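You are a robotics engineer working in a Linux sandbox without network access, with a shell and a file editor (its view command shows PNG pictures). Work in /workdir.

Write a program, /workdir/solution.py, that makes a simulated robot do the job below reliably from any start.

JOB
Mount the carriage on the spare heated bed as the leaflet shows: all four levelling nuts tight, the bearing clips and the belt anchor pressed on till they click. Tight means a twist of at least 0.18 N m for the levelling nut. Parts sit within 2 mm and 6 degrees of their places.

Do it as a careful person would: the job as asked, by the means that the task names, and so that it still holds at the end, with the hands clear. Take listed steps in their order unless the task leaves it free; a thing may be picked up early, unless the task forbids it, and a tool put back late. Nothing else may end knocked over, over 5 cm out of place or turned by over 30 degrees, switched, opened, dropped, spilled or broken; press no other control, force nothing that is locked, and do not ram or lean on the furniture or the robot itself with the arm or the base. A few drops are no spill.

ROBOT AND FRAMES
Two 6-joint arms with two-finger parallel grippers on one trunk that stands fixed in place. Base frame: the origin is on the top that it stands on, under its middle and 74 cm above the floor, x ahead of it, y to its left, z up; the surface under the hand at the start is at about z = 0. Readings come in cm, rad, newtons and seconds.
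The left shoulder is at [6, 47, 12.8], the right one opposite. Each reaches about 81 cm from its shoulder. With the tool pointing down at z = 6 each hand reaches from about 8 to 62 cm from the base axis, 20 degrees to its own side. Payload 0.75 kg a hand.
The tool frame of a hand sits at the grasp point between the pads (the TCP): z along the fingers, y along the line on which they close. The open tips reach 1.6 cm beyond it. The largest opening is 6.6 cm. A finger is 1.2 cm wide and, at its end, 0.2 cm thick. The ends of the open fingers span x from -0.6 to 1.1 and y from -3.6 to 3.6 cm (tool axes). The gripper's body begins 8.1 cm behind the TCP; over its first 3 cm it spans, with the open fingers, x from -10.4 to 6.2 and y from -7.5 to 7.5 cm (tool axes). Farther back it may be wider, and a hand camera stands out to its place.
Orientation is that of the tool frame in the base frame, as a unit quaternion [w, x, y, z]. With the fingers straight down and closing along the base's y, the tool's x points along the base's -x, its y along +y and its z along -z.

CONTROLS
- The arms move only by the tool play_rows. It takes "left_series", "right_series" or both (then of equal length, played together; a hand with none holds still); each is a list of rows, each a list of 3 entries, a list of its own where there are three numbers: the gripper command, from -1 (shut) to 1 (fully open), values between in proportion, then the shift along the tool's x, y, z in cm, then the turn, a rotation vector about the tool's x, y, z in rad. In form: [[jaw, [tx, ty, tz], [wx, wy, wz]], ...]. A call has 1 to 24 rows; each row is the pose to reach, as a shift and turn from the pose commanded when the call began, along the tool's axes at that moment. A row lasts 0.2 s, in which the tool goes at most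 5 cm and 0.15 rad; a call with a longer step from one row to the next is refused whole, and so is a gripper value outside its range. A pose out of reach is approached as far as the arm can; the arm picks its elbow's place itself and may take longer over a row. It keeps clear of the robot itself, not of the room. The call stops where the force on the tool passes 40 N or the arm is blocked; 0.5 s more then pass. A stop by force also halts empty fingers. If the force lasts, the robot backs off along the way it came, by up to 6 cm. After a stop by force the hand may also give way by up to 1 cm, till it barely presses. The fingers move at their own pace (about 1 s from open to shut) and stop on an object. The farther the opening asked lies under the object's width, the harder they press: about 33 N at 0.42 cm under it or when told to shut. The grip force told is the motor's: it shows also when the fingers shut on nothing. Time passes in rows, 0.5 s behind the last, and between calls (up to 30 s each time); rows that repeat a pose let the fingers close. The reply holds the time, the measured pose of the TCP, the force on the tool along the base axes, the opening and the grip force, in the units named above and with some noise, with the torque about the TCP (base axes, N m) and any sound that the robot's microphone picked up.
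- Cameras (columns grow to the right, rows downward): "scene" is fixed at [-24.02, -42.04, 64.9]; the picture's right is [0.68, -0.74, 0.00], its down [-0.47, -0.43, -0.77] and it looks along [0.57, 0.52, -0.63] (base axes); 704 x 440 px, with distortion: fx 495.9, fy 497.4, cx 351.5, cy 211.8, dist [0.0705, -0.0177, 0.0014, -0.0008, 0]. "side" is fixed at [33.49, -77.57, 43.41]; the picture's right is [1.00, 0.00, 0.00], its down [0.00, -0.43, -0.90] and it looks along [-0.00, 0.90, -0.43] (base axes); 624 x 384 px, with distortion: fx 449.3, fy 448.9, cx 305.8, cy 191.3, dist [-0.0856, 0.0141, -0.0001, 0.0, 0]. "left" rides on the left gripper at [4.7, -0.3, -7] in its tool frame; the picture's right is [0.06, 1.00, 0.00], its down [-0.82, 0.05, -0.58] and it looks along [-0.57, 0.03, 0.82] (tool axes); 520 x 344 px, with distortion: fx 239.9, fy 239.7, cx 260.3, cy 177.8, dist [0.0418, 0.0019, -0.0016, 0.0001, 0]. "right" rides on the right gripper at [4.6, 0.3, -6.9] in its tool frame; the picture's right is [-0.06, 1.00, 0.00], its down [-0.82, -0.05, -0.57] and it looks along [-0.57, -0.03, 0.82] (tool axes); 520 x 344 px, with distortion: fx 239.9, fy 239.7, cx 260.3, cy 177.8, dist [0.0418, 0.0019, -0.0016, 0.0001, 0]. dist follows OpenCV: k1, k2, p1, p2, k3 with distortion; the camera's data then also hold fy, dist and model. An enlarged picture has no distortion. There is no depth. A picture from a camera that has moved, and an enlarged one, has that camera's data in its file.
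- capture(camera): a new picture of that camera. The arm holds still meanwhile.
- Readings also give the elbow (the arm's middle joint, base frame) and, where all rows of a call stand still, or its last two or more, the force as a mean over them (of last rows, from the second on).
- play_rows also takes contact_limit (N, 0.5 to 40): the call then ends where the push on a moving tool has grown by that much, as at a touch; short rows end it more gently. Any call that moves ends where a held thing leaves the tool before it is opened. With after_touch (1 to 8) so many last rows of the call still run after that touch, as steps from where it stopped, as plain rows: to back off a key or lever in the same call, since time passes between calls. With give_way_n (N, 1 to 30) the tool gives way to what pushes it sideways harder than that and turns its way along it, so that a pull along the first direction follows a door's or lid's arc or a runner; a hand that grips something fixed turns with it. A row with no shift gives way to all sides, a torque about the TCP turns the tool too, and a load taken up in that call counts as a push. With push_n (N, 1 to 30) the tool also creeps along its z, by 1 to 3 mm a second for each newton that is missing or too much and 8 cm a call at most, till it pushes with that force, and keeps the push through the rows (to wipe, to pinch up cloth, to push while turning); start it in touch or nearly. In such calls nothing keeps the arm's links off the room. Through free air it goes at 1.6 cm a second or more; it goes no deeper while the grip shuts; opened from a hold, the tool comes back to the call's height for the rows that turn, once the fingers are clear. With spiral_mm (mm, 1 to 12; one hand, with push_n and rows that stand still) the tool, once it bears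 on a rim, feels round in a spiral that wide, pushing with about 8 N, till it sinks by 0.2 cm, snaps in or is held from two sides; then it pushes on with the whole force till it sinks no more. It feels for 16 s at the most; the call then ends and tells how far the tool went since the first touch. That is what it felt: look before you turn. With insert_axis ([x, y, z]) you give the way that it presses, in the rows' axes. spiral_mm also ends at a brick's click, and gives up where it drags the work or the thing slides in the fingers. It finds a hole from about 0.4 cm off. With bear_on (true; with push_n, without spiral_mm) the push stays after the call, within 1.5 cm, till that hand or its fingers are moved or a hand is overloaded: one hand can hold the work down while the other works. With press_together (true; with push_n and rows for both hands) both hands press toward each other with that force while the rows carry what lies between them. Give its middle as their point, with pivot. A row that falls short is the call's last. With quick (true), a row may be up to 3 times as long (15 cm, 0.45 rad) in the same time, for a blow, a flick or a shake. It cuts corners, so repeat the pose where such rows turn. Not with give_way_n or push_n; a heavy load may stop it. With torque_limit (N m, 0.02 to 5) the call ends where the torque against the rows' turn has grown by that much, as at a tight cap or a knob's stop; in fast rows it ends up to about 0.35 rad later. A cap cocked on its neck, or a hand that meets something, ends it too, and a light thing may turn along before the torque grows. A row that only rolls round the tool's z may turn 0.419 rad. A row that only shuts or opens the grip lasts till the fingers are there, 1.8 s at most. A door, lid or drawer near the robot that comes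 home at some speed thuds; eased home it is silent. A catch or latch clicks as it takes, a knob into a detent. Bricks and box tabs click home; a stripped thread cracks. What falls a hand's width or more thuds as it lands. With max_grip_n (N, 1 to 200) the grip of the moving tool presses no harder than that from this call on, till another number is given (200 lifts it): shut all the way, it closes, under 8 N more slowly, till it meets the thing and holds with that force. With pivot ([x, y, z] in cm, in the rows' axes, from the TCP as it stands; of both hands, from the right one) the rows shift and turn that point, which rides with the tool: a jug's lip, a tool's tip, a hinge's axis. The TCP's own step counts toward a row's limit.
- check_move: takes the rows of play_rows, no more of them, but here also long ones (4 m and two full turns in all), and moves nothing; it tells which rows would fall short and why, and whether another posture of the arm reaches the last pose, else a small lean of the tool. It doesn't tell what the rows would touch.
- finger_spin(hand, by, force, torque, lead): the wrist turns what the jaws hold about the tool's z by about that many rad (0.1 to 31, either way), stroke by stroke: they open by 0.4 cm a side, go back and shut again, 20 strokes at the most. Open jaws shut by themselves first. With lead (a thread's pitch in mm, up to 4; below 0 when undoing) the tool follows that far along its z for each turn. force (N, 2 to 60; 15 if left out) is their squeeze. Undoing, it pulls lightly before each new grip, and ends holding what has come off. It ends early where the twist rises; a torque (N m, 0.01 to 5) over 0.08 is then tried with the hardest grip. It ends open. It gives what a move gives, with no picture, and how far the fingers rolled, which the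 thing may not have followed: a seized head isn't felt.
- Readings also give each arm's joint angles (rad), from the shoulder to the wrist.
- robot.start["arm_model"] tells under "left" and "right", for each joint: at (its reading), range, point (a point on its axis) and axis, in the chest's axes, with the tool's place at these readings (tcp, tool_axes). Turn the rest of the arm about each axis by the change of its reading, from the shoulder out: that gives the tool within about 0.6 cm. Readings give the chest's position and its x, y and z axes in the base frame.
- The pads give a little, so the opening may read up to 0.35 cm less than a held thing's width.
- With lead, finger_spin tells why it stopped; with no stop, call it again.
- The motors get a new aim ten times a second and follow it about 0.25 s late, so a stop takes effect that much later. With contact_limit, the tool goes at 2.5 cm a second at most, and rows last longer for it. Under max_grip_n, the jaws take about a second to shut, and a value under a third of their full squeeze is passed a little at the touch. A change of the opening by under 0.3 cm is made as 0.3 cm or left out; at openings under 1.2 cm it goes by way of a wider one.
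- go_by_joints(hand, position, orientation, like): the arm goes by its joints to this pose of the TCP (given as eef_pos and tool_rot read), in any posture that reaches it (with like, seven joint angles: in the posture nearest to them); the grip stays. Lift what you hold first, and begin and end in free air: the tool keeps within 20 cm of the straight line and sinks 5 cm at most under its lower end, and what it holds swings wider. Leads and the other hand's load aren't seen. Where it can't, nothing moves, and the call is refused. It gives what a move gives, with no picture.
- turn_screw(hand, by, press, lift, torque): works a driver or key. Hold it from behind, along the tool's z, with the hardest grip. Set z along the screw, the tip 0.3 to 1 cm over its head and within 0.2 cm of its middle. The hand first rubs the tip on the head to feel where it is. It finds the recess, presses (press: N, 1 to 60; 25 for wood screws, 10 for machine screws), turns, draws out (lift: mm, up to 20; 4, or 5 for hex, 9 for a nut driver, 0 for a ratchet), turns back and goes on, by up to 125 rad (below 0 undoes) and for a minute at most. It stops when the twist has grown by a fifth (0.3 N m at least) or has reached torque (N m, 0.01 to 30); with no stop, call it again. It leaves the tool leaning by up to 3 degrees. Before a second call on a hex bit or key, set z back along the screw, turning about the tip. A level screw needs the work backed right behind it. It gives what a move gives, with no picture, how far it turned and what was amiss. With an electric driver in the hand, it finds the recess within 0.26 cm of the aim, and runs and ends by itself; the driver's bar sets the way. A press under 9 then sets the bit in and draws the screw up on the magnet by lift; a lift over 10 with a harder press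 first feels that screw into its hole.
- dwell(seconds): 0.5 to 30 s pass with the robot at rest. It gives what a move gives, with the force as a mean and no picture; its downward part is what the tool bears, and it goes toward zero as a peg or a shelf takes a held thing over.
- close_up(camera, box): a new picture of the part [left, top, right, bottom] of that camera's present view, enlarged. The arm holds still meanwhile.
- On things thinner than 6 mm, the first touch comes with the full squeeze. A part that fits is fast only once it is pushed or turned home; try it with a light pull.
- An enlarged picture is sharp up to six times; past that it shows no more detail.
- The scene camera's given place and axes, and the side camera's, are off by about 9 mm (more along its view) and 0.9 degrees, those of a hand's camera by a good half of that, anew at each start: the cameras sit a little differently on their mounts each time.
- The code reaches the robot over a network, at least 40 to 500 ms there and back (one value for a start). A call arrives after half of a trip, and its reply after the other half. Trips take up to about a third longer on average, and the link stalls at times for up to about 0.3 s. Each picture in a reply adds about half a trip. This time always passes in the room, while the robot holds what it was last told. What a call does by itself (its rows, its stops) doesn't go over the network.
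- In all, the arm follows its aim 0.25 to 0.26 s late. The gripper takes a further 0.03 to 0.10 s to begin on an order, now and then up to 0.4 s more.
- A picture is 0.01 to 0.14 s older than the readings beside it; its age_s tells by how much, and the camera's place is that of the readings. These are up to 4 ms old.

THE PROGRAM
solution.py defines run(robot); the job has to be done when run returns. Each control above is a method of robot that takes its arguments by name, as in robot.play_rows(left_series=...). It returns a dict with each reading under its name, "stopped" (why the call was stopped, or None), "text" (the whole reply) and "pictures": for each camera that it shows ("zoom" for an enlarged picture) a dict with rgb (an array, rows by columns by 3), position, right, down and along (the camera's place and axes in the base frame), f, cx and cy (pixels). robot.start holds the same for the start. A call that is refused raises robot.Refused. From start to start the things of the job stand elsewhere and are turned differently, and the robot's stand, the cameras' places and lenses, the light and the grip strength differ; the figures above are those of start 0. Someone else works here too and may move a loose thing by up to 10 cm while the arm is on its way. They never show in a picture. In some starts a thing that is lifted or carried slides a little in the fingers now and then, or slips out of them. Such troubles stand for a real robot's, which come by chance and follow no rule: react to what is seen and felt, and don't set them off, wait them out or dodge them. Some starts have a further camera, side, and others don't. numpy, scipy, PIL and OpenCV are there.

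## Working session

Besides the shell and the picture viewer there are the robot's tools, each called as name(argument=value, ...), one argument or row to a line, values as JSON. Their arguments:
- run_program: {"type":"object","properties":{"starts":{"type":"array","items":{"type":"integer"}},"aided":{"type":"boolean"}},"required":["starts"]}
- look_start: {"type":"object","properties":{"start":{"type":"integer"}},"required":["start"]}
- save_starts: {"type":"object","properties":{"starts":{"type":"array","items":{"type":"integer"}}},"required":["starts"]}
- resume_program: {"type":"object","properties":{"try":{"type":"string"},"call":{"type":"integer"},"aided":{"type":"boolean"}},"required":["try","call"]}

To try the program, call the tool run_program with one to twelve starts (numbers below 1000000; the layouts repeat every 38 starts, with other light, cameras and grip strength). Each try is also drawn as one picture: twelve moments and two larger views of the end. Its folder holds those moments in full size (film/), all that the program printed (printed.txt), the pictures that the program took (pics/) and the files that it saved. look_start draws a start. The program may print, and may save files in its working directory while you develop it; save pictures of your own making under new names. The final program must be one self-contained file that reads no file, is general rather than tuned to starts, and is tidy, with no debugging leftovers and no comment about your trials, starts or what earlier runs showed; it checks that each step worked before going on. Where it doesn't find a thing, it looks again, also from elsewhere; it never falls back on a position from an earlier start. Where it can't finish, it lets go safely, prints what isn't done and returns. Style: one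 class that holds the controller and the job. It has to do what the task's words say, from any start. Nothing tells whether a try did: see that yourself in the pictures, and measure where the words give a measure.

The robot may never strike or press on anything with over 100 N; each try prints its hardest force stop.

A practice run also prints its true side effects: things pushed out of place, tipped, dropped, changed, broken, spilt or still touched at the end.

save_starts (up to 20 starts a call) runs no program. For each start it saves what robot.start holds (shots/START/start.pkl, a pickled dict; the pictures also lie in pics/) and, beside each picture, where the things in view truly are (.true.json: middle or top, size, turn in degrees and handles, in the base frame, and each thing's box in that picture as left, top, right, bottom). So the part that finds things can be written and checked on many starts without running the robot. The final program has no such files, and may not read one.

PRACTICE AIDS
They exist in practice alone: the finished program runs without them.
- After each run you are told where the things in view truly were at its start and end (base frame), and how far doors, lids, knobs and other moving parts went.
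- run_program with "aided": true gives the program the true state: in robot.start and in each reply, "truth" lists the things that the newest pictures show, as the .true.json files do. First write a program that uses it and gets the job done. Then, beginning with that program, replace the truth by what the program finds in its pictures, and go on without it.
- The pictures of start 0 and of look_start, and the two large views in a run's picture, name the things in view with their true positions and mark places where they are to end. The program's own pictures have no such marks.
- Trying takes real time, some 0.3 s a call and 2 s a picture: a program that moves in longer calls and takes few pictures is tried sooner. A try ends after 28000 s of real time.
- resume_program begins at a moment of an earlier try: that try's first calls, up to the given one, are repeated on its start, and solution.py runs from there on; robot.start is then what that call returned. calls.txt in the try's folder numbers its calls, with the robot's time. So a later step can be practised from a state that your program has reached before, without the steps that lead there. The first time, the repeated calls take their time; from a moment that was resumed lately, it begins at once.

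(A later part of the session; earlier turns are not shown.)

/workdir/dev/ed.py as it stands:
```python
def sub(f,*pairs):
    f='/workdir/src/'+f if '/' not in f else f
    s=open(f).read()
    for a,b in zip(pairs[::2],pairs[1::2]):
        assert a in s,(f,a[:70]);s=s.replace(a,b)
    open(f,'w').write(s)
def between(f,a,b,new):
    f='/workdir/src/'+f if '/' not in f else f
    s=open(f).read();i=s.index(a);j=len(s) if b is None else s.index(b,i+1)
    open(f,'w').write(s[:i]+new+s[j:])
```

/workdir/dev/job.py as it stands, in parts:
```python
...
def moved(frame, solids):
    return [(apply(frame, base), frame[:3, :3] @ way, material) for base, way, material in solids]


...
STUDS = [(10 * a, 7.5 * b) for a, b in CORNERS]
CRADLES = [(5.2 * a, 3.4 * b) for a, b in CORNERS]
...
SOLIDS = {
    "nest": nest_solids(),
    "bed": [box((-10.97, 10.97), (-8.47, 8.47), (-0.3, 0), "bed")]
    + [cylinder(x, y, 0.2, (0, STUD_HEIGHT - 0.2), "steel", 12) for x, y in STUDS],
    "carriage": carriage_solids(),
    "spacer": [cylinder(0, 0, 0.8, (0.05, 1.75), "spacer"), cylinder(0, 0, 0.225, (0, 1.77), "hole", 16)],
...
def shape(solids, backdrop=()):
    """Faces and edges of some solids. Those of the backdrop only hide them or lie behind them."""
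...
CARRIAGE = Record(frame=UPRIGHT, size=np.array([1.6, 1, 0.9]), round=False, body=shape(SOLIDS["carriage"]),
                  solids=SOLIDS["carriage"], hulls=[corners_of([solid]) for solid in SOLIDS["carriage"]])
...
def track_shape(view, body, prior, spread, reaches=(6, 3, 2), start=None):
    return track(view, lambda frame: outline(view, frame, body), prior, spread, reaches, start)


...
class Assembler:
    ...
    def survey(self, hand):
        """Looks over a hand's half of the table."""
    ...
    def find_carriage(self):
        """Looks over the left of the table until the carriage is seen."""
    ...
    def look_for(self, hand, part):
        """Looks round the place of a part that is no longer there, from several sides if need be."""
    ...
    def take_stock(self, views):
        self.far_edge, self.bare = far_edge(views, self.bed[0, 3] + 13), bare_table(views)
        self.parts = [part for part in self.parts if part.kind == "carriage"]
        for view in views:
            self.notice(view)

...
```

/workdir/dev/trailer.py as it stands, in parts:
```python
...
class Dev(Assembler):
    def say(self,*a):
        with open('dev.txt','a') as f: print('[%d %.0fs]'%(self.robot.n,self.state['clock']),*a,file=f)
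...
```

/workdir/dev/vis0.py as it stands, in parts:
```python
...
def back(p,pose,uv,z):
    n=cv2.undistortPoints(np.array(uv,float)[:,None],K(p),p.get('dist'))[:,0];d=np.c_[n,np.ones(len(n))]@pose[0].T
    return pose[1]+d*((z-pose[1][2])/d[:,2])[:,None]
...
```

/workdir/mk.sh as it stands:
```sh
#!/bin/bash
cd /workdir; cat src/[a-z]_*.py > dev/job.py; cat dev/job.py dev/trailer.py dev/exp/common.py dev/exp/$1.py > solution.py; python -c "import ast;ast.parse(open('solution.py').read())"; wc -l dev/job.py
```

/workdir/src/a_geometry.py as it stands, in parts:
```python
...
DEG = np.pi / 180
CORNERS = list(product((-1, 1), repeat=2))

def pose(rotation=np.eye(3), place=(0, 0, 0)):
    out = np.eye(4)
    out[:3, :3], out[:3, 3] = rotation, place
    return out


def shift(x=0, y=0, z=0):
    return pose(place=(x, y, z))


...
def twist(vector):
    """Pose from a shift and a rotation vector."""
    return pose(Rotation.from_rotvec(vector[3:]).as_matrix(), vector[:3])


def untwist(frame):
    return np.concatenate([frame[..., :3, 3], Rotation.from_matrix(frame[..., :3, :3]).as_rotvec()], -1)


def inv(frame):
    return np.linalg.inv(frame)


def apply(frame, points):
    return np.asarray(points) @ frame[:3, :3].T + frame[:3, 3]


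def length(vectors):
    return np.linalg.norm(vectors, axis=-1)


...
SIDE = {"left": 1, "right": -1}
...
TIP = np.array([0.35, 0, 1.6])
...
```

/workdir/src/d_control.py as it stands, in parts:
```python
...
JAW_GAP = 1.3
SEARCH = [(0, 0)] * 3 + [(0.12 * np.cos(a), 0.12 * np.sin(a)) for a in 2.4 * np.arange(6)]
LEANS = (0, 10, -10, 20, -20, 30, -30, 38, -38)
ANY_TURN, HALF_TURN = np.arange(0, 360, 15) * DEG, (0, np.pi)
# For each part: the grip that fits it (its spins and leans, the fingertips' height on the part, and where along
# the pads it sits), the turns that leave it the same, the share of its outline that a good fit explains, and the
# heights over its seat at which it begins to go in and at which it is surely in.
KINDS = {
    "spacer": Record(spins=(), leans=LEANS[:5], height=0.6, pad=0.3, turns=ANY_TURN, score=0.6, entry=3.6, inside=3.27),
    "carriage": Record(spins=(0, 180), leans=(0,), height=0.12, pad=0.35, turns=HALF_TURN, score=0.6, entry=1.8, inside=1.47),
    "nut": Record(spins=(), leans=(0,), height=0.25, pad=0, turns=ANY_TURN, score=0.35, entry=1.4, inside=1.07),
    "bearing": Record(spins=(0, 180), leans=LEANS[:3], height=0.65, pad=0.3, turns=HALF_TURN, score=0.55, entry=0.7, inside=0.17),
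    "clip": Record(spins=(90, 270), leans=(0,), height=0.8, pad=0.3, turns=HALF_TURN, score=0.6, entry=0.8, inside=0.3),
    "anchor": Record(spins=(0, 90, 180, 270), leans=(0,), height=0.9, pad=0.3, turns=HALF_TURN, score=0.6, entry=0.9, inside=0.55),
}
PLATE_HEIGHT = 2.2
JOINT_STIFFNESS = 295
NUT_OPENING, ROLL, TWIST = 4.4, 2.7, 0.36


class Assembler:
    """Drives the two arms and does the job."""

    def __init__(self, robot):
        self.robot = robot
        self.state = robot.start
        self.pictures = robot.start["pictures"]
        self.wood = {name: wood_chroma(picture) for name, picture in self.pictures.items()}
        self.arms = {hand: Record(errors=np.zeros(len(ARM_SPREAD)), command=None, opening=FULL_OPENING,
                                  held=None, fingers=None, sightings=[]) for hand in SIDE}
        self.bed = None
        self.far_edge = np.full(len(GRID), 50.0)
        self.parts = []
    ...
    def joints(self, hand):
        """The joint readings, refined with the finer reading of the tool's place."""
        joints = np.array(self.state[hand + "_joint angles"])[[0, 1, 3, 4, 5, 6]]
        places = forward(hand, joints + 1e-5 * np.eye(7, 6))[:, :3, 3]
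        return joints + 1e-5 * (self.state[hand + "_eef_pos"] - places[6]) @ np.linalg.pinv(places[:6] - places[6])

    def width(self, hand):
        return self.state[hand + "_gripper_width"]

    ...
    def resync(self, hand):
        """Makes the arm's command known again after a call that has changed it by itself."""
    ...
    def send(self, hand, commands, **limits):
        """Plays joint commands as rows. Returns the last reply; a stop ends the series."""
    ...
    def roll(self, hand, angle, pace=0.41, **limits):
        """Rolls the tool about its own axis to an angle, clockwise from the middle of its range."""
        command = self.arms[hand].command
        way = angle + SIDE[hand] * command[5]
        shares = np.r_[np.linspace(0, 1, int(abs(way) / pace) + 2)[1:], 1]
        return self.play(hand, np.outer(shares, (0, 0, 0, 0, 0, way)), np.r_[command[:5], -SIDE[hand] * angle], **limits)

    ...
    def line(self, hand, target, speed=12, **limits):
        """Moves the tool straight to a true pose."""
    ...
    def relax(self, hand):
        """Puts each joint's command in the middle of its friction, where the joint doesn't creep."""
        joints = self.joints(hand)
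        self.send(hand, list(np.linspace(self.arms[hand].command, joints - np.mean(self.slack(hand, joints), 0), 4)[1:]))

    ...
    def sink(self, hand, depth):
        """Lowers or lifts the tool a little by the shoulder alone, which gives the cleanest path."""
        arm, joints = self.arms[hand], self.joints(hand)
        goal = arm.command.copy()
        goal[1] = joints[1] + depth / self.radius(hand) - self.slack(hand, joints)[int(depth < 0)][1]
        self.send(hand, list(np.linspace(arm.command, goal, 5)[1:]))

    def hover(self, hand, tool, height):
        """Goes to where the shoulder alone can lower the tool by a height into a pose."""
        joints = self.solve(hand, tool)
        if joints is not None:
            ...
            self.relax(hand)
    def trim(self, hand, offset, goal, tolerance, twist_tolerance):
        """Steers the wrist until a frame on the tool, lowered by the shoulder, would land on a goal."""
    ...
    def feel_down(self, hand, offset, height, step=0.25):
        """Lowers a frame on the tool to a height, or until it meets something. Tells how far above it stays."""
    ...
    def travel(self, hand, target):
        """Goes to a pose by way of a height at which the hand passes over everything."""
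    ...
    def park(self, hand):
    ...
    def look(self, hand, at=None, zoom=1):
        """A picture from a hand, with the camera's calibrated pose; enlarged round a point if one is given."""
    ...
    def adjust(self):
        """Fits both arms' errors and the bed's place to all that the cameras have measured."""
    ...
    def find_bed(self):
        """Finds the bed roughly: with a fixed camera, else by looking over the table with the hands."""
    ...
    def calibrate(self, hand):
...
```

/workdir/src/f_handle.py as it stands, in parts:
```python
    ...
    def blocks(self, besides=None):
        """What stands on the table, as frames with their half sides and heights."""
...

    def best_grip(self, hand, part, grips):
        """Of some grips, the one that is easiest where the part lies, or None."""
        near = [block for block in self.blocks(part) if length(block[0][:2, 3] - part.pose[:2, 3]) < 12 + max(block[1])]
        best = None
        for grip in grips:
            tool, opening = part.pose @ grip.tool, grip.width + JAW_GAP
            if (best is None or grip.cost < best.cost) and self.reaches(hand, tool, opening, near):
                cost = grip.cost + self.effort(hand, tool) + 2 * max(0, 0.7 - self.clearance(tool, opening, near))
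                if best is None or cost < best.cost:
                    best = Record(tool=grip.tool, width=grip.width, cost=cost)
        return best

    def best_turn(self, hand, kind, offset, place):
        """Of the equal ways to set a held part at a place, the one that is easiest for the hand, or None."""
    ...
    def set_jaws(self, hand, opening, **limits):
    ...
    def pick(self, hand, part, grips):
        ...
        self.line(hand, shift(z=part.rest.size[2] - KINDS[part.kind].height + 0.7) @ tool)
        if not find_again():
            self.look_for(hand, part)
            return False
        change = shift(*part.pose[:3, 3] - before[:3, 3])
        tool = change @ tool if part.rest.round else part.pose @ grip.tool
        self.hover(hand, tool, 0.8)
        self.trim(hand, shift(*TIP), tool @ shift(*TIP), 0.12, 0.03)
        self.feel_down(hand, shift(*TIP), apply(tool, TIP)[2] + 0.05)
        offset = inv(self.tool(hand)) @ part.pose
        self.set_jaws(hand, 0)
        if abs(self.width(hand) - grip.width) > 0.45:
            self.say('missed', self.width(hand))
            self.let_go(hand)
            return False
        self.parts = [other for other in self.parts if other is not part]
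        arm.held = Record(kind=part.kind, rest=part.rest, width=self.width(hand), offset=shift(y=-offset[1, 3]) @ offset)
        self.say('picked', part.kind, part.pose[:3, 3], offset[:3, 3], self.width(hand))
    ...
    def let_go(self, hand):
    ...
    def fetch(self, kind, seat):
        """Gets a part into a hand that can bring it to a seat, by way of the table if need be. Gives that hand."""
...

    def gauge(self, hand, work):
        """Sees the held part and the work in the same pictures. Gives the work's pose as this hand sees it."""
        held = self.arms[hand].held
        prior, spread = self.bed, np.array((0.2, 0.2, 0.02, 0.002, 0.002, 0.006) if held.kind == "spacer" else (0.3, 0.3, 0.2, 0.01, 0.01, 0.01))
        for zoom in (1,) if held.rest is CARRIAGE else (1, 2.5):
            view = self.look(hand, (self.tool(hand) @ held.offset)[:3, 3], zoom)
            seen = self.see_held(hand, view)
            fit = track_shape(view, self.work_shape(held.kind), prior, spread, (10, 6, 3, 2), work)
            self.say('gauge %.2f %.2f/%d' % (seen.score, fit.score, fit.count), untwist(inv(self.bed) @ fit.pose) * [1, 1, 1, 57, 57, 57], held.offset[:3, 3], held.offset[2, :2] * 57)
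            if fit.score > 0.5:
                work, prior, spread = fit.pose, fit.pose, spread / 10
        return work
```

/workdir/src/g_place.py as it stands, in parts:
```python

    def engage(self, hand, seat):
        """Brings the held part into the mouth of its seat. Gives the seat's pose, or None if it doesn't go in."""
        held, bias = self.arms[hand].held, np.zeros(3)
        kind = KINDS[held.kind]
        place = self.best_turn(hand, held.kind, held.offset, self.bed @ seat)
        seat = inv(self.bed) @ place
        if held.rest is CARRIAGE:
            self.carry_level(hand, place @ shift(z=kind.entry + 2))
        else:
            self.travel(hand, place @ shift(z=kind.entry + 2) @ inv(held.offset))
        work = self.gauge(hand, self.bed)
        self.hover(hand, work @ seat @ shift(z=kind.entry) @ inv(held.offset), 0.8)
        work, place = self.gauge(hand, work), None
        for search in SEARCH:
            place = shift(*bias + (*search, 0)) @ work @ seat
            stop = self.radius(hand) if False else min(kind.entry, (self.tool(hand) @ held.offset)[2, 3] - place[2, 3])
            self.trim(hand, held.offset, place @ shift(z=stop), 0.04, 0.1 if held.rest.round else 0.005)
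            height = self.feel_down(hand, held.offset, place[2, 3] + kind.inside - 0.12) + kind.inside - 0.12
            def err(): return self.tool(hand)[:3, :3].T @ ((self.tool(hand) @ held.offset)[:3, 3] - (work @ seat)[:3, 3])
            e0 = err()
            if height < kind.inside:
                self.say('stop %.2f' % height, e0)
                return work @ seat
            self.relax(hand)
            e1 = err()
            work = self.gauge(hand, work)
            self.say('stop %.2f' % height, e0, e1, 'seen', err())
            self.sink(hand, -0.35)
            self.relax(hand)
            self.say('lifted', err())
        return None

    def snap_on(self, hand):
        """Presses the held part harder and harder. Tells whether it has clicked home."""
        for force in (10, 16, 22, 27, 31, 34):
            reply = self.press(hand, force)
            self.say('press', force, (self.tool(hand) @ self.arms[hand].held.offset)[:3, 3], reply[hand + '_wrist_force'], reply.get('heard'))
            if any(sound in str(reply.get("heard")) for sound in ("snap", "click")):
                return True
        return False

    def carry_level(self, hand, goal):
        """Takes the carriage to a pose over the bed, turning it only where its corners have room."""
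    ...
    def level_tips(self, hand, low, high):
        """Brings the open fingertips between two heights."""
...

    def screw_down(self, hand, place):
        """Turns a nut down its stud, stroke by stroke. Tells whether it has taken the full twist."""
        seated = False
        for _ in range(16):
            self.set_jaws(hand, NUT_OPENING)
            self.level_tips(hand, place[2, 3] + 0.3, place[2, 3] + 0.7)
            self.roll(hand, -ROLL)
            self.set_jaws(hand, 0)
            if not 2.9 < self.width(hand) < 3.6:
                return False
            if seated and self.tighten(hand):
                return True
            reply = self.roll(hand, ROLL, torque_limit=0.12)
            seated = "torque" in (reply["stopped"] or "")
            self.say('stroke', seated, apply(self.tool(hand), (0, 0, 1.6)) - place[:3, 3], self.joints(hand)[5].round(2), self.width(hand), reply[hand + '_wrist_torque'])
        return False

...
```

```bash
cd /workdir/dev; grep -B6 'picked bearing \[13.84' ../runs/031_start0/dev.txt | cut -c1-120; python - <<'E'
from ed import *
between('d_control.py','SEARCH = ','LEANS =','')
between('d_control.py','# For each part: the grip','class Assembler','''# For each part: the grip that fits it (its spins and leans, the fingertips' height on the part, and where along
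# the pads it sits), the turns that leave it the same, the share of its outline that a good fit explains, the
# heights over its seat at which it begins to go in and at which it is surely in, and its play there in x and y.
KINDS = {
    "spacer": Record(spins=(), leans=LEANS[:5], height=0.6, pad=0.3, turns=ANY_TURN, score=0.5,
                     entry=3.6, inside=3.27, play=(0.1, 0.1)),
    "carriage": Record(spins=(0, 180), leans=(0,), height=0.12, pad=0.35, turns=HALF_TURN, score=0.6,
                       entry=1.8, inside=1.47, play=(0.1, 0.1)),
    "nut": Record(spins=(), leans=(0,), height=0.3, pad=0, turns=ANY_TURN, score=0.35,
                  entry=1.4, inside=1.07, play=(0.1, 0.1)),
    "bearing": Record(spins=(0, 180), leans=LEANS[:3], height=0.65, pad=0.3, turns=HALF_TURN, score=0.55,
                      entry=0.4, inside=0.18, play=(0.3, 0.06)),
    "clip": Record(spins=(90, 270), leans=(0,), height=0.8, pad=0.3, turns=HALF_TURN, score=0.6,
                   entry=0.6, inside=0.3, play=(0.2, 0.05)),
    "anchor": Record(spins=(0, 90, 180, 270), leans=(0,), height=0.9, pad=0.3, turns=HALF_TURN, score=0.6,
                     entry=0.9, inside=0.3, play=(0.07, 0.07)),
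}
PLATE_HEIGHT = 2.2
# The steps of the leaflet: each kind of part with its seats in the bed's frame.
STEPS = {"spacer": [shift(x, y) for x, y in STUDS], "carriage": [shift(z=PLATE_HEIGHT)],
         "nut": [shift(x, y, PLATE_HEIGHT) for x, y in STUDS],
         "bearing": [shift(x, y, PLATE_HEIGHT) for x, y in CRADLES],
         "clip": [shift(x, y, PLATE_HEIGHT) for x, y in CRADLES], "anchor": [shift(z=PLATE_HEIGHT)]}
JOINT_STIFFNESS = 295
NUT_OPENING, ROLL, TWIST = 4.4, 2.7, 0.37


''')
sub('a_geometry.py','CORNERS = list(product((-1, 1), repeat=2))','CORNERS = [(-1, -1), (1, 1), (-1, 1), (1, -1)]')
between('g_place.py','    def engage','    def snap_on','''    def engage(self, hand, seat):
        """Brings the held part into the mouth of its seat. Gives the seat's pose, or None if it doesn't go in."""
        held = self.arms[hand].held
        kind = KINDS[held.kind]
        place = self.best_turn(hand, held.kind, held.offset, self.bed @ seat)
        if place is None:
            return None
        seat, level = inv(self.bed) @ place, kind.entry
        if held.rest is CARRIAGE:
            self.carry_level(hand, place @ shift(z=level + 2))
        else:
            self.travel(hand, place @ shift(z=level + 2.2) @ inv(held.offset))
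        work = self.gauge(hand, self.bed, (1,))
        self.hover(hand, work @ seat @ shift(z=level) @ inv(held.offset), 0.8)
        work = self.gauge(hand, work)
        # The odds of where the seat truly is, as seen from where the pictures put it. Each miss lowers them there.
        offsets = np.array(list(product(np.arange(-0.4, 0.41, 0.02), repeat=2)))
        odds = (1 + (length(offsets) / 0.12) ** 2) ** -1.5
        for _ in range(14):
            place = work @ seat @ shift(*offsets[odds.argmax()])
            self.trim(hand, held.offset, place @ shift(z=level), 0.04, 0.1 if held.rest.round else 0.005)
            height = self.feel_down(hand, held.offset, place[2, 3] + kind.inside - 0.12) + kind.inside - 0.12
            self.say('stop %.2f' % height, offsets[odds.argmax()], self.tool(hand)[:3, :3].T @ ((self.tool(hand) @ held.offset)[:3, 3] - (work @ seat)[:3, 3]))
            if height < kind.inside:
                return work @ seat
            landed = (inv(work @ seat) @ self.tool(hand) @ held.offset)[:2, 3]
            play = kind.play[::-1] if height > kind.entry + 0.1 else kind.play
            odds *= 1 - 0.8 * np.exp(-length((offsets - landed) / play) ** 2)
            level = min(height, kind.entry + 0.3)
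            self.sink(hand, -0.55)
            self.relax(hand)
            work = self.gauge(hand, work)
        return None

''')
between('g_place.py','    def screw_down',None,'''    def grip_nut(self, hand, place):
        """Takes a new hold of a nut on its stud, with the wrist wound back. Tells whether it has the nut."""
        self.set_jaws(hand, NUT_OPENING)
        self.level_tips(hand, place[2, 3] + 0.3, place[2, 3] + 0.7)
        self.roll(hand, -ROLL)
        self.set_jaws(hand, 0)
        return 2.9 < self.width(hand) < 3.6

    def screw_down(self, hand, place, seated=False):
        """Turns a nut down its stud, stroke by stroke. Tells whether it has taken the full twist."""
        for _ in range(16):
            if not self.grip_nut(hand, place):
                return False
            if seated and self.tighten(hand):
                return True
            reply = self.roll(hand, ROLL, torque_limit=0.12)
            seated = "torque" in (reply["stopped"] or "")
            self.say('stroke', seated, apply(self.tool(hand), (0, 0, 1.6)) - place[:3, 3], self.joints(hand)[5].round(2), self.width(hand), reply[hand + '_wrist_torque'])
        return False

    def tighten(self, hand):
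        """Turns a gripped nut on in small steps. Tells whether its twist has reached TWIST."""
        torques = []
        for angle in np.arange(0.12, 1.6, 0.12):
            self.roll(hand, angle - ROLL, 0.07)
            torque = self.send(hand, [self.arms[hand].command] * 4)[hand + "_wrist_torque"][2]
            torques.append((torque, round(1000 * abs(self.joints(hand)[5] - self.arms[hand].command[5]))))
            if torque > TWIST:
                self.say('tight', torques)
                return True
        self.say('not tight', torques)
        return False

    def check_nut(self, seat):
        """Tries a mounted nut again, since its neighbours may have eased it."""
        nut = next(part for part in self.mounted if part.kind == "nut" and part.pose is seat)
        grips = [(self.best_grip(hand, Record(pose=self.bed @ seat), self.grips("nut", nut.rest, True), ()), hand) for hand in SIDE]
        grip, hand = min((option for option in grips if option[0]), key=lambda option: option[0].cost)
        self.arms[hand].opening = NUT_OPENING
        self.travel(hand, self.bed @ seat @ shift(z=3) @ grip.tool)
        place = self.sight(hand, nut)
        place = self.bed @ seat if place is None else place
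        tool = shift(*place[:2, 3] - apply(self.bed, seat[:3, 3])[:2], 0.2) @ self.bed @ seat @ grip.tool
        self.hover(hand, tool, 0.9)
        self.trim(hand, shift(*TIP), tool @ shift(*TIP), 0.07, 0.1)
        tight = self.screw_down(hand, self.bed @ seat, True)
        self.let_go(hand)
        if not tight:
            raise RuntimeError("a nut does not get tight")

    def sight(self, hand, part):
        """Where a picture shows a mounted part, or None if it is not on its seat."""
        seat = self.bed @ part.pose
        view = self.look(hand, seat[:3, 3], 1 if part.rest is CARRIAGE else 2)
        others = [solid for other in self.mounted if other is not part for solid in moved(inv(part.pose) @ other.pose, other.rest.solids)]
        body = shape(part.rest.solids, others + moved(inv(part.pose), SOLIDS["bed"]))
        fit = track_shape(view, body, seat, (0.3, 0.3, 0.1, 0.02, 0.02, 0.03), (14, 8, 4, 2))
        self.say('sight', part.kind, '%.2f/%d' % (fit.score, fit.count), untwist(inv(seat) @ fit.pose) * [1, 1, 1, 57, 57, 57])
        return fit.pose if fit.score > 0.7 * KINDS[part.kind].score and length(fit.pose[:3, 3] - seat[:3, 3]) < 0.6 else None

    def fit_part(self, hand, seat):
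        """Puts the held part in its seat and makes it fast. Tells whether that has worked."""
        held = self.arms[hand].held
        place = self.engage(hand, seat)
        if place is None:
            raise RuntimeError(f"a {held.kind} would not go in")
        done = True
        if held.kind in ("spacer", "carriage"):
            self.line(hand, place @ shift(z=0.5) @ inv(held.offset), speed=4)
        if held.kind in ("carriage", "nut"):
            self.say('down', self.feel_down(hand, held.offset, place[2, 3] - 0.3) - 0.3)
        if held.kind in ("clip", "anchor"):
            done = self.snap_on(hand)
        self.relax(hand)
        if held.kind == "nut":
            self.arms[hand].held = None
            done = self.screw_down(hand, place)
        self.let_go(hand)
        part = Record(kind=held.kind, rest=held.rest, pose=seat)
        self.say('== fitted', held.kind, done, self.sight(hand, part) is not None)
        self.mounted.append(part)
        return True

    # ---- the job

    def mount_part(self, kind, seat):
        for _ in range(5):
            try:
                if self.fit_part(self.fetch(kind, seat), seat):
                    return
            except InterruptedError as slip:
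                self.say('SLIP', slip)
                hand = next(hand for hand, arm in self.arms.items() if arm.held)
                part = Record(kind=kind, pose=self.tool(hand) @ self.arms[hand].held.offset)
                self.let_go(hand)
                self.look_for(hand, part)
        raise RuntimeError(f"a {kind} could not be fitted")

    def prepare(self):
        """Calibrates both arms and finds the parts."""
        for hand in SIDE:
            self.resync(hand)
        for hand in SIDE:
            self.park(hand)
        self.find_bed()
        views = []
        for hand in SIDE:
            self.calibrate(hand)
            self.adjust()
            views += self.survey(hand)
            if hand == "left":
                self.find_carriage()
        self.take_stock(views)
        self.say(self.bed[:3, 3], [(p.kind[:2], *p.pose[:2, 3].round(1).tolist()) for p in self.parts])

    def work(self):
        """Does the whole job, or as much of it as can be done, and ends with the hands clear."""
        try:
            self.prepare()
            for kind, seats in STEPS.items():
                for seat in seats:
                    self.mount_part(kind, seat)
                if kind == "nut":
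                    for seat in seats:
                        self.check_nut(seat)
        except RuntimeError as trouble:
            missing = {kind: len(seats) - sum(part.kind == kind for part in self.mounted) for kind, seats in STEPS.items()}
            print(f"Not done: {trouble}. Still to be mounted:", {kind: count for kind, count in missing.items() if count})
        for hand in SIDE:
            self.park(hand)
''')
sub('f_handle.py','def gauge(self, hand, work):','def gauge(self, hand, work, zooms=(1, 2.5)):','for zoom in (1,) if held.rest is CARRIAGE else (1, 2.5):','for zoom in (1,) if held.rest is CARRIAGE else zooms:',
'''    def best_grip(self, hand, part, grips):''','''    def best_grip(self, hand, part, grips, blocks=None):''',
'''        near = [block for block in self.blocks(part) if length''','''        blocks = self.blocks(part) if blocks is None else blocks
        near = [block for block in blocks if length''',
'''        self.feel_down(hand, shift(*TIP), apply(tool, TIP)[2] + 0.05)
''','''        self.level_tips(hand, apply(tool, TIP)[2] - 0.15, apply(tool, TIP)[2] + 0.22)
''')
E
cd ..; cat > dev/exp/full.py <<'E'
def experiment(j):
    j.work()
E
cat > dev/sm.sh <<'E'
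#!/bin/bash
# usage: sm.sh RUN START
grep -v '  trim\|  feel\|gauge\|stroke False\|press \|heard.: .snap' /workdir/runs/$(printf %03d $1)_start$2/dev.txt | cut -c1-${3:-170}
E
chmod +x dev/sm.sh; ./mk.sh full; python - <<'E'
import json,glob
for s in range(38):
    T={}
    for f in glob.glob(f'/workdir/shots/{s}/pics/*.true.json'):
        for t in json.load(open(f))['things']: T[t['name'],tuple(t['centre'])]=t
    c=[k[1][:2] for k in T if 'carriage' in k[0]]
    print(s,c[:1],len(T),end='; ')
E
```

```text
[455 732s]   feel 0.12 0.23 [13.73 -2.07] [-1.1, -2.0, 7.0]
[456 733s]   feel 0.13 0.41 [13.73 -2.05] [-0.1, -3.6, 4.9]
[470 760s]   trim [-0.07  0.04 -0.27]
[472 762s]   feel 0.23 0.00 [13.85 -2.49] [-0.4, 2.7, 2.1]
[473 763s]   feel 0.13 0.15 [13.87 -2.53] [-0.2, 0.1, 2.7]
[474 764s]   feel -0.41 0.00 [13.82 -2.33] [-0.7, 4.6, 0.1]
[475 766s] picked bearing [13.84 -2.47 -0.02] [0.21 0.02 1.89] 2.28
1581 dev/job.py
0 [(35.9, 36.7)] 16; 1 [(41.1, 37.9)] 16; 2 [(29.7, 44.5)] 16; 3 [(35.4, 41.1)] 16; 4 [(29.1, 41.6)] 16; 5 [(28.6, 55.2)] 16; 6 [(34.2, 38.0)] 16; 7 [(33.5, 38.0)] 16; 8 [(30.4, 51.7)] 16; 9 [(40.5, 41.9)] 16; 10 [(31.1, 37.5)] 16; 11 [(27.1, 41.3)] 16; 12 [(35.5, 48.4)] 16; 13 [(25.1, 36.4)] 16; 14 [(32.1, 42.6)] 16; 15 [(41.7, 32.7)] 16; 16 [(29.4, 36.9)] 16; 17 [(30.5, 46.7)] 16; 18 [(30.1, 41.5)] 16; 19 [(39.7, 41.3)] 16; 20 [(26.9, 38.3)] 16; 21 [(40.1, 55.3)] 16; 22 [(32.6, 36.8)] 16; 23 [(43.3, 42.1)] 16; 24 [(33.2, 36.3)] 16; 25 [(29.8, 36.0)] 16; 26 [(26.4, 35.7)] 16; 27 [(38.9, 36.0)] 16; 28 [(26.8, 42.1)] 16; 29 [(30.4, 49.6)] 16; 30 [(34.6, 50.3)] 16; 31 [(31.6, 41.3)] 16; 32 [(31.0, 40.6)] 16; 33 [(31.4, 39.3)] 16; 34 [(27.7, 36.6)] 16; 35 [(32.6, 31.8)] 16; 36 [(49.4, 42.8)] 16; 37 [(37.4, 40.5)] 16; 
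```

run_program(
  starts=[1,2,5,9,13,22],
)

```text
start 1: the program ran to its end; ended at 2318 s after 1417 calls; force stops 0; side effects: none; picture: runs/033_start1/film.png
truly, at the start (base frame, cm): bed carriage middle [41.1, 37.9, 1.3], turned 92.0 degrees; silicone spacer middle [42.6, -1.7, 0.9], turned 0.0 degrees; linear bearing middle [37.9, -8.1, 0.7], turned -169.0 degrees; silicone spacer middle [39.9, -15.3, 0.9], turned -25.0 degrees; linear bearing middle [16.4, 11.4, 0.7], turned 78.0 degrees; silicone spacer middle [28.8, -2.1, 0.9], turned 156.0 degrees; linear bearing middle [6.7, -15.5, 0.7], turned -92.0 degrees; silicone spacer middle [33.6, -28.5, 0.9], turned -42.0 degrees; linear bearing middle [39.2, -20.4, 0.7], turned 164.0 degrees; levelling nut middle [8.2, -10.9, 0.5], turned 112.0 degrees; levelling nut middle [10.2, 11.6, 0.5], turned -96.0 degrees; levelling nut middle [22.1, -5.2, 0.5], turned 151.0 degrees; levelling nut middle [42.6, -7.4, 0.5], turned -177.0 degrees; bearing clip middle [52.6, -19.4, 1.0], turned -154.0 degrees; bearing clip middle [46.4, -0.8, 1.0], turned -75.0 degrees; bearing clip middle [27.2, -27.4, 1.0], turned 28.0 degrees
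truly, at the end (base frame, cm): bed carriage middle [29.7, 13.1, 3.5], turned 90.0 degrees; silicone spacer middle [22.3, 23.1, 2.0], turned 7.0 degrees; linear bearing middle [26.4, 7.9, 4.0], turned -90.0 degrees; silicone spacer middle [37.3, 23.0, 2.0], turned 22.0 degrees; linear bearing middle [33.1, 8.0, 4.0], turned 90.0 degrees; silicone spacer middle [37.2, 3.0, 2.0], turned 162.0 degrees; linear bearing middle [26.3, 18.4, 4.0], turned -90.0 degrees; silicone spacer middle [22.2, 3.0, 2.0], turned 7.0 degrees; linear bearing middle [33.1, 18.3, 4.0], turned -90.0 degrees; levelling nut middle [37.3, 23.0, 3.8], turned 98.0 degrees; levelling nut middle [22.3, 23.1, 3.8], turned -113.0 degrees; levelling nut middle [37.3, 3.0, 3.8], turned 75.0 degrees; levelling nut middle [22.3, 3.1, 3.8], turned 163.0 degrees; bearing clip middle [26.3, 7.9, 4.3], turned -90.0 degrees; bearing clip middle [33.1, 18.3, 4.3], turned 90.0 degrees; bearing clip middle [26.3, 18.3, 4.3], turned 90.0 degrees
press None stops None

start 2: the program ran to its end; ended at 1613 s after 927 calls; force stops 1, the hardest at 40 N; side effects: none; picture: runs/033_start2/film.png
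truly, at the start (base frame, cm): bed carriage middle [29.7, 44.5, 1.9], turned 158.0 degrees; silicone spacer middle [30.6, -3.2, 0.9], turned -92.0 degrees; linear bearing middle [25.7, -22.5, 0.7], turned 39.0 degrees; silicone spacer middle [47.1, -8.0, 0.9], turned -166.0 degrees; linear bearing middle [11.9, -27.6, 0.7], turned 15.0 degrees; silicone spacer middle [24.8, -7.8, 0.9], turned -118.0 degrees; linear bearing middle [2.5, -22.3, 0.7], turned -100.0 degrees; silicone spacer middle [25.9, -26.9, 0.9], turned 26.0 degrees; linear bearing middle [42.7, 10.5, 0.7], turned 150.0 degrees; levelling nut middle [40.0, -8.4, 0.5], turned 132.0 degrees; levelling nut middle [31.4, -26.7, 0.5], turned -116.0 degrees; levelling nut middle [47.0, 4.9, 0.5], turned -158.0 degrees; levelling nut middle [41.9, -15.9, 0.5], turned 168.0 degrees; bearing clip middle [36.9, -21.0, 1.0], turned -161.0 degrees; bearing clip middle [9.1, 5.8, 1.0], turned 102.0 degrees; bearing clip middle [15.3, -3.9, 1.0], turned 111.0 degrees
truly, at the end (base frame, cm): bed carriage middle [29.7, 13.0, 3.5], turned 90.0 degrees; silicone spacer middle [37.2, 3.0, 2.0], turned -96.0 degrees; linear bearing middle [25.7, -22.5, 0.7], turned 39.0 degrees; silicone spacer middle [37.2, 22.9, 2.0], turned -120.0 degrees; linear bearing middle [11.9, -27.6, 0.7], turned 15.0 degrees; silicone spacer middle [22.2, 23.0, 2.0], turned -99.0 degrees; linear bearing middle [2.5, -22.3, 0.7], turned -100.0 degrees; silicone spacer middle [22.2, 2.9, 2.0], turned 22.0 degrees; linear bearing middle [42.7, 10.5, 0.7], turned 150.0 degrees; levelling nut middle [22.2, 22.9, 3.8], turned 130.0 degrees; levelling nut middle [37.2, 22.9, 3.8], turned -70.0 degrees; levelling nut middle [37.2, 2.9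, 3.8], turned 153.0 degrees; levelling nut middle [22.2, 2.9, 3.8], turned 163.0 degrees; bearing clip middle [36.9, -21.0, 1.0], turned -161.0 degrees; bearing clip middle [9.1, 5.8, 1.0], turned 102.0 degrees; bearing clip middle [15.3, -3.9, 1.0], turned 111.0 degrees
Not done: a nut does not get tight. Still to be mounted: {'bearing': 4, 'clip': 4, 'anchor': 1}
press None stops 1, the hardest at 40 N

start 5: the program ran to its end; ended at 1312 s after 822 calls; force stops 1, the hardest at 40 N; side effects: none; picture: runs/033_start5/film.png
truly, at the start (base frame, cm): bed carriage middle [28.6, 55.2, 1.8], turned 32.0 degrees; silicone spacer middle [25.3, -11.2, 0.9], turned 2.0 degrees; linear bearing middle [20.6, -7.7, 0.7], turned 94.0 degrees; silicone spacer middle [21.3, -2.5, 0.9], turned 163.0 degrees; linear bearing middle [40.8, 2.6, 0.7], turned -171.0 degrees; silicone spacer middle [24.9, -5.2, 0.9], turned -104.0 degrees; linear bearing middle [48.9, -19.2, 0.7], turned 32.0 degrees; silicone spacer middle [38.8, -21.7, 0.9], turned 6.0 degrees; linear bearing middle [8.7, -15.8, 0.7], turned -17.0 degrees; levelling nut middle [61.2, -10.2, 0.5], turned -121.0 degrees; levelling nut middle [41.4, -2.9, 0.5], turned 146.0 degrees; levelling nut middle [11.9, -22.6, 0.5], turned 144.0 degrees; levelling nut middle [44.5, 19.0, 0.5], turned -170.0 degrees; bearing clip middle [17.2, -11.6, 1.0], turned -11.0 degrees; bearing clip middle [35.6, 1.7, 1.0], turned 2.0 degrees; bearing clip middle [11.7, 13.2, 1.0], turned -64.0 degrees
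truly, at the end (base frame, cm): bed carriage middle [29.7, 18.0, 3.5], turned -90.0 degrees; silicone spacer middle [22.3, 7.9, 2.0], turned -5.0 degrees; linear bearing middle [20.6, -7.7, 0.7], turned 94.0 degrees; silicone spacer middle [37.3, 7.9, 2.0], turned -156.0 degrees; linear bearing middle [40.8, 2.6, 0.7], turned -171.0 degrees; silicone spacer middle [22.3, 28.0, 2.0], turned -67.0 degrees; linear bearing middle [48.9, -19.2, 0.7], turned 32.0 degrees; silicone spacer middle [37.2, 27.9, 2.0], turned 127.0 degrees; linear bearing middle [8.7, -15.8, 0.7], turned -17.0 degrees; levelling nut middle [37.3, 28.0, 3.8], turned -59.0 degrees; levelling nut middle [22.3, 8.0, 3.8], turned -79.0 degrees; levelling nut middle [22.3, 28.0, 3.8], turned 143.0 degrees; levelling nut middle [37.3, 8.0, 3.8], turned 144.0 degrees; bearing clip middle [17.2, -11.6, 1.0], turned -11.0 degrees; bearing clip middle [35.6, 1.7, 1.0], turned 2.0 degrees; bearing clip middle [11.7, 13.2, 1.0], turned -64.0 degrees
Not done: a nut does not get tight. Still to be mounted: {'bearing': 4, 'clip': 4, 'anchor': 1}
press None stops 1, the hardest at 40 N

start 9: the program ran to its end; ended at 187 s after 90 calls; force stops 0; side effects: bed spacer3 is still touched; picture: runs/033_start9/film.png
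truly, at the start (base frame, cm): bed carriage middle [40.5, 41.9, 1.8], turned -19.0 degrees; silicone spacer middle [42.2, -28.4, 0.9], turned 163.0 degrees; linear bearing middle [28.0, -24.7, 0.7], turned 48.0 degrees; silicone spacer middle [21.6, -0.5, 0.9], turned 162.0 degrees; linear bearing middle [19.0, -5.4, 0.7], turned -144.0 degrees; silicone spacer middle [27.8, -29.5, 0.9], turned 103.0 degrees; linear bearing middle [24.6, -18.7, 0.7], turned 29.0 degrees; silicone spacer middle [39.2, -7.6, 0.9], turned 21.0 degrees; linear bearing middle [31.7, -32.7, 0.7], turned 108.0 degrees; levelling nut middle [41.8, -13.2, 0.5], turned 13.0 degrees; levelling nut middle [28.3, -12.3, 0.5], turned 63.0 degrees; levelling nut middle [15.2, 0.5, 0.5], turned 40.0 degrees; levelling nut middle [52.8, -14.0, 0.5], turned -43.0 degrees; bearing clip middle [48.0, 3.6, 1.0], turned 47.0 degrees; bearing clip middle [54.4, 10.0, 1.0], turned 160.0 degrees; bearing clip middle [13.2, -15.8, 1.0], turned 36.0 degrees
truly, at the end (base frame, cm): bed carriage middle [40.5, 41.9, 1.8], turned -19.0 degrees; silicone spacer middle [42.2, -28.4, 0.9], turned 163.0 degrees; linear bearing middle [28.0, -24.7, 0.7], turned 48.0 degrees; silicone spacer middle [21.6, -0.5, 0.9], turned 162.0 degrees; linear bearing middle [19.0, -5.4, 0.7], turned -144.0 degrees; silicone spacer middle [27.8, -29.5, 0.9], turned 103.0 degrees; linear bearing middle [24.6, -18.7, 0.7], turned 29.0 degrees; silicone spacer middle [41.8, -2.3, 8.6], turned 172.0 degrees; linear bearing middle [31.7, -32.7, 0.7], turned 108.0 degrees; levelling nut middle [41.8, -13.2, 0.5], turned 13.0 degrees; levelling nut middle [28.3, -12.3, 0.5], turned 63.0 degrees; levelling nut middle [15.2, 0.5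, 0.5], turned 40.0 degrees; levelling nut middle [52.8, -14.0, 0.5], turned -43.0 degrees; bearing clip middle [48.0, 3.6, 1.0], turned 47.0 degrees; bearing clip middle [54.4, 10.0, 1.0], turned 160.0 degrees; bearing clip middle [13.2, -15.8, 1.0], turned 36.0 degrees
Traceback (most recent call last):
  File "solution.py", line 1621, in run
    try: experiment(job)
         ~~~~~~~~~~^^^^^
  File "solution.py", line 1636, in experiment
    j.work()
    ~~~~~~^^
  File "solution.py", line 1573, in work
    self.mount_part(kind, seat)
    ~~~~~~~~~~~~~~~^^^^^^^^^^^^
  File "solution.py", line 1540, in mount_part
    if self.fit_part(self.fetch(kind, seat), seat):
       ~~~~~~~~~~~~~^^^^^^^^^^^^^^^^^^^^^^^^^^^^^^
  File "solution.py", line 1515, in fit_part
    place = self.engage(hand, seat)
  File "solution.py", line 1397, in engage
    self.travel(hand, place @ shift(z=level + 2.2) @ inv(held.offset))
    ~~~~~~~~~~~^^^^^^^^^^^^^^^^^^^^^^^^^^^^^^^^^^^^^^^^^^^^^^^^^^^^^^^
  File "solution.py", line 945, in travel
    if length(ways[1] - goal) > 1e-3:
              ~~~~~~~~^~~~~~
TypeError: unsupported operand type(s) for -: 'float' and 'NoneType'
press None stops None

start 13: the program ran to its end; ended at 1314 s after 732 calls; force stops 0; side effects: none; picture: runs/033_start13/film.png
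truly, at the start (base frame, cm): bed carriage middle [25.1, 36.4, 1.5], turned 76.0 degrees; silicone spacer middle [51.8, 3.1, 0.9], turned 178.0 degrees; linear bearing middle [21.1, 15.2, 0.7], turned 141.0 degrees; silicone spacer middle [36.8, -33.3, 0.9], turned -143.0 degrees; linear bearing middle [46.7, -2.1, 0.7], turned 106.0 degrees; silicone spacer middle [42.4, -23.1, 0.9], turned -4.0 degrees; linear bearing middle [47.3, 3.1, 0.7], turned 130.0 degrees; silicone spacer middle [25.5, -9.1, 0.9], turned 115.0 degrees; linear bearing middle [56.0, -16.0, 0.7], turned -153.0 degrees; levelling nut middle [55.4, -24.2, 0.5], turned 176.0 degrees; levelling nut middle [48.7, -19.9, 0.5], turned -110.0 degrees; levelling nut middle [51.3, 9.2, 0.5], turned -73.0 degrees; levelling nut middle [47.8, -10.2, 0.5], turned -74.0 degrees; bearing clip middle [19.9, -26.1, 1.0], turned 25.0 degrees; bearing clip middle [30.0, -19.3, 1.0], turned -136.0 degrees; bearing clip middle [53.0, -3.8, 1.0], turned 162.0 degrees
truly, at the end (base frame, cm): bed carriage middle [34.8, 8.0, 3.5], turned 89.0 degrees; silicone spacer middle [42.4, 18.0, 2.0], turned -175.0 degrees; linear bearing middle [21.1, 15.2, 0.7], turned 141.0 degrees; silicone spacer middle [42.3, -2.0, 2.0], turned -102.0 degrees; linear bearing middle [46.7, -2.1, 0.7], turned 106.0 degrees; silicone spacer middle [27.3, -2.0, 2.0], turned 53.0 degrees; linear bearing middle [47.3, 3.1, 0.7], turned 130.0 degrees; silicone spacer middle [27.4, 18.0, 2.0], turned 158.0 degrees; linear bearing middle [56.0, -16.0, 0.7], turned -153.0 degrees; levelling nut middle [27.3, -2.0, 3.8], turned -169.0 degrees; levelling nut middle [42.3, 18.0, 3.8], turned -55.0 degrees; levelling nut middle [27.3,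 18.0, 3.8], turned -154.0 degrees; levelling nut middle [43.1, -8.1, 0.5], turned 56.0 degrees; bearing clip middle [19.9, -26.1, 1.0], turned 25.0 degrees; bearing clip middle [30.0, -19.3, 1.0], turned -136.0 degrees; bearing clip middle [53.0, -3.8, 1.0], turned 162.0 degrees
Not done: a nut does not get tight. Still to be mounted: {'bearing': 4, 'clip': 4, 'anchor': 1}
press None stops 1

start 22: the program ran to its end; ended at 179 s after 87 calls; force stops 0; side effects: bed spacer3 is still touched; picture: runs/033_start22/film.png
truly, at the start (base frame, cm): bed carriage middle [32.6, 36.8, 1.9], turned -177.0 degrees; silicone spacer middle [47.6, 5.2, 0.9], turned -112.0 degrees; linear bearing middle [51.2, 10.0, 0.7], turned -87.0 degrees; silicone spacer middle [20.2, 10.1, 0.9], turned 174.0 degrees; linear bearing middle [13.6, 1.6, 0.7], turned -168.0 degrees; silicone spacer middle [37.1, -31.9, 0.9], turned 88.0 degrees; linear bearing middle [24.9, -11.8, 0.7], turned -103.0 degrees; silicone spacer middle [53.7, -20.1, 0.9], turned 75.0 degrees; linear bearing middle [50.7, 0.9, 0.7], turned 152.0 degrees; levelling nut middle [20.1, -23.8, 0.5], turned -8.0 degrees; levelling nut middle [30.1, -27.2, 0.5], turned -94.0 degrees; levelling nut middle [42.3, -19.7, 0.5], turned 179.0 degrees; levelling nut middle [29.4, -18.8, 0.5], turned 101.0 degrees; bearing clip middle [43.8, -9.0, 1.0], turned -6.0 degrees; bearing clip middle [67.1, -16.9, 1.0], turned 178.0 degrees; bearing clip middle [31.5, -32.7, 1.0], turned 14.0 degrees
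truly, at the end (base frame, cm): bed carriage middle [32.6, 36.8, 1.9], turned -177.0 degrees; silicone spacer middle [47.6, 5.2, 0.9], turned -112.0 degrees; linear bearing middle [51.2, 10.0, 0.7], turned -87.0 degrees; silicone spacer middle [20.2, 10.1, 0.9], turned 174.0 degrees; linear bearing middle [13.6, 1.6, 0.7], turned -168.0 degrees; silicone spacer middle [37.1, -31.9, 0.9], turned 88.0 degrees; linear bearing middle [24.9, -11.8, 0.7], turned -103.0 degrees; silicone spacer middle [41.9, -2.4, 8.4], turned 43.0 degrees; linear bearing middle [50.7, 0.9, 0.7], turned 152.0 degrees; levelling nut middle [20.1, -23.8, 0.5], turned -8.0 degrees; levelling nut middle [30.1, -27.2, 0.5], turned -94.0 degrees; levelling nut middle [42.3, -19.7, 0.5], turned 179.0 degrees; levelling nut middle [29.4, -18.8, 0.5], turned 101.0 degrees; bearing clip middle [43.8, -9.0, 1.0], turned -6.0 degrees; bearing clip middle [67.1, -16.9, 1.0], turned 178.0 degrees; bearing clip middle [31.5, -32.7, 1.0], turned 14.0 degrees
Traceback (most recent call last):
  File "solution.py", line 1621, in run
    try: experiment(job)
         ~~~~~~~~~~^^^^^
  File "solution.py", line 1636, in experiment
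    j.work()
    ~~~~~~^^
  File "solution.py", line 1573, in work
    self.mount_part(kind, seat)
    ~~~~~~~~~~~~~~~^^^^^^^^^^^^
  File "solution.py", line 1540, in mount_part
    if self.fit_part(self.fetch(kind, seat), seat):
       ~~~~~~~~~~~~~^^^^^^^^^^^^^^^^^^^^^^^^^^^^^^
  File "solution.py", line 1515, in fit_part
    place = self.engage(hand, seat)
  File "solution.py", line 1397, in engage
    self.travel(hand, place @ shift(z=level + 2.2) @ inv(held.offset))
    ~~~~~~~~~~~^^^^^^^^^^^^^^^^^^^^^^^^^^^^^^^^^^^^^^^^^^^^^^^^^^^^^^^
  File "solution.py", line 945, in travel
    if length(ways[1] - goal) > 1e-3:
              ~~~~~~~~^~~~~~
TypeError: unsupported operand type(s) for -: 'float' and 'NoneType'
press None stops None
```

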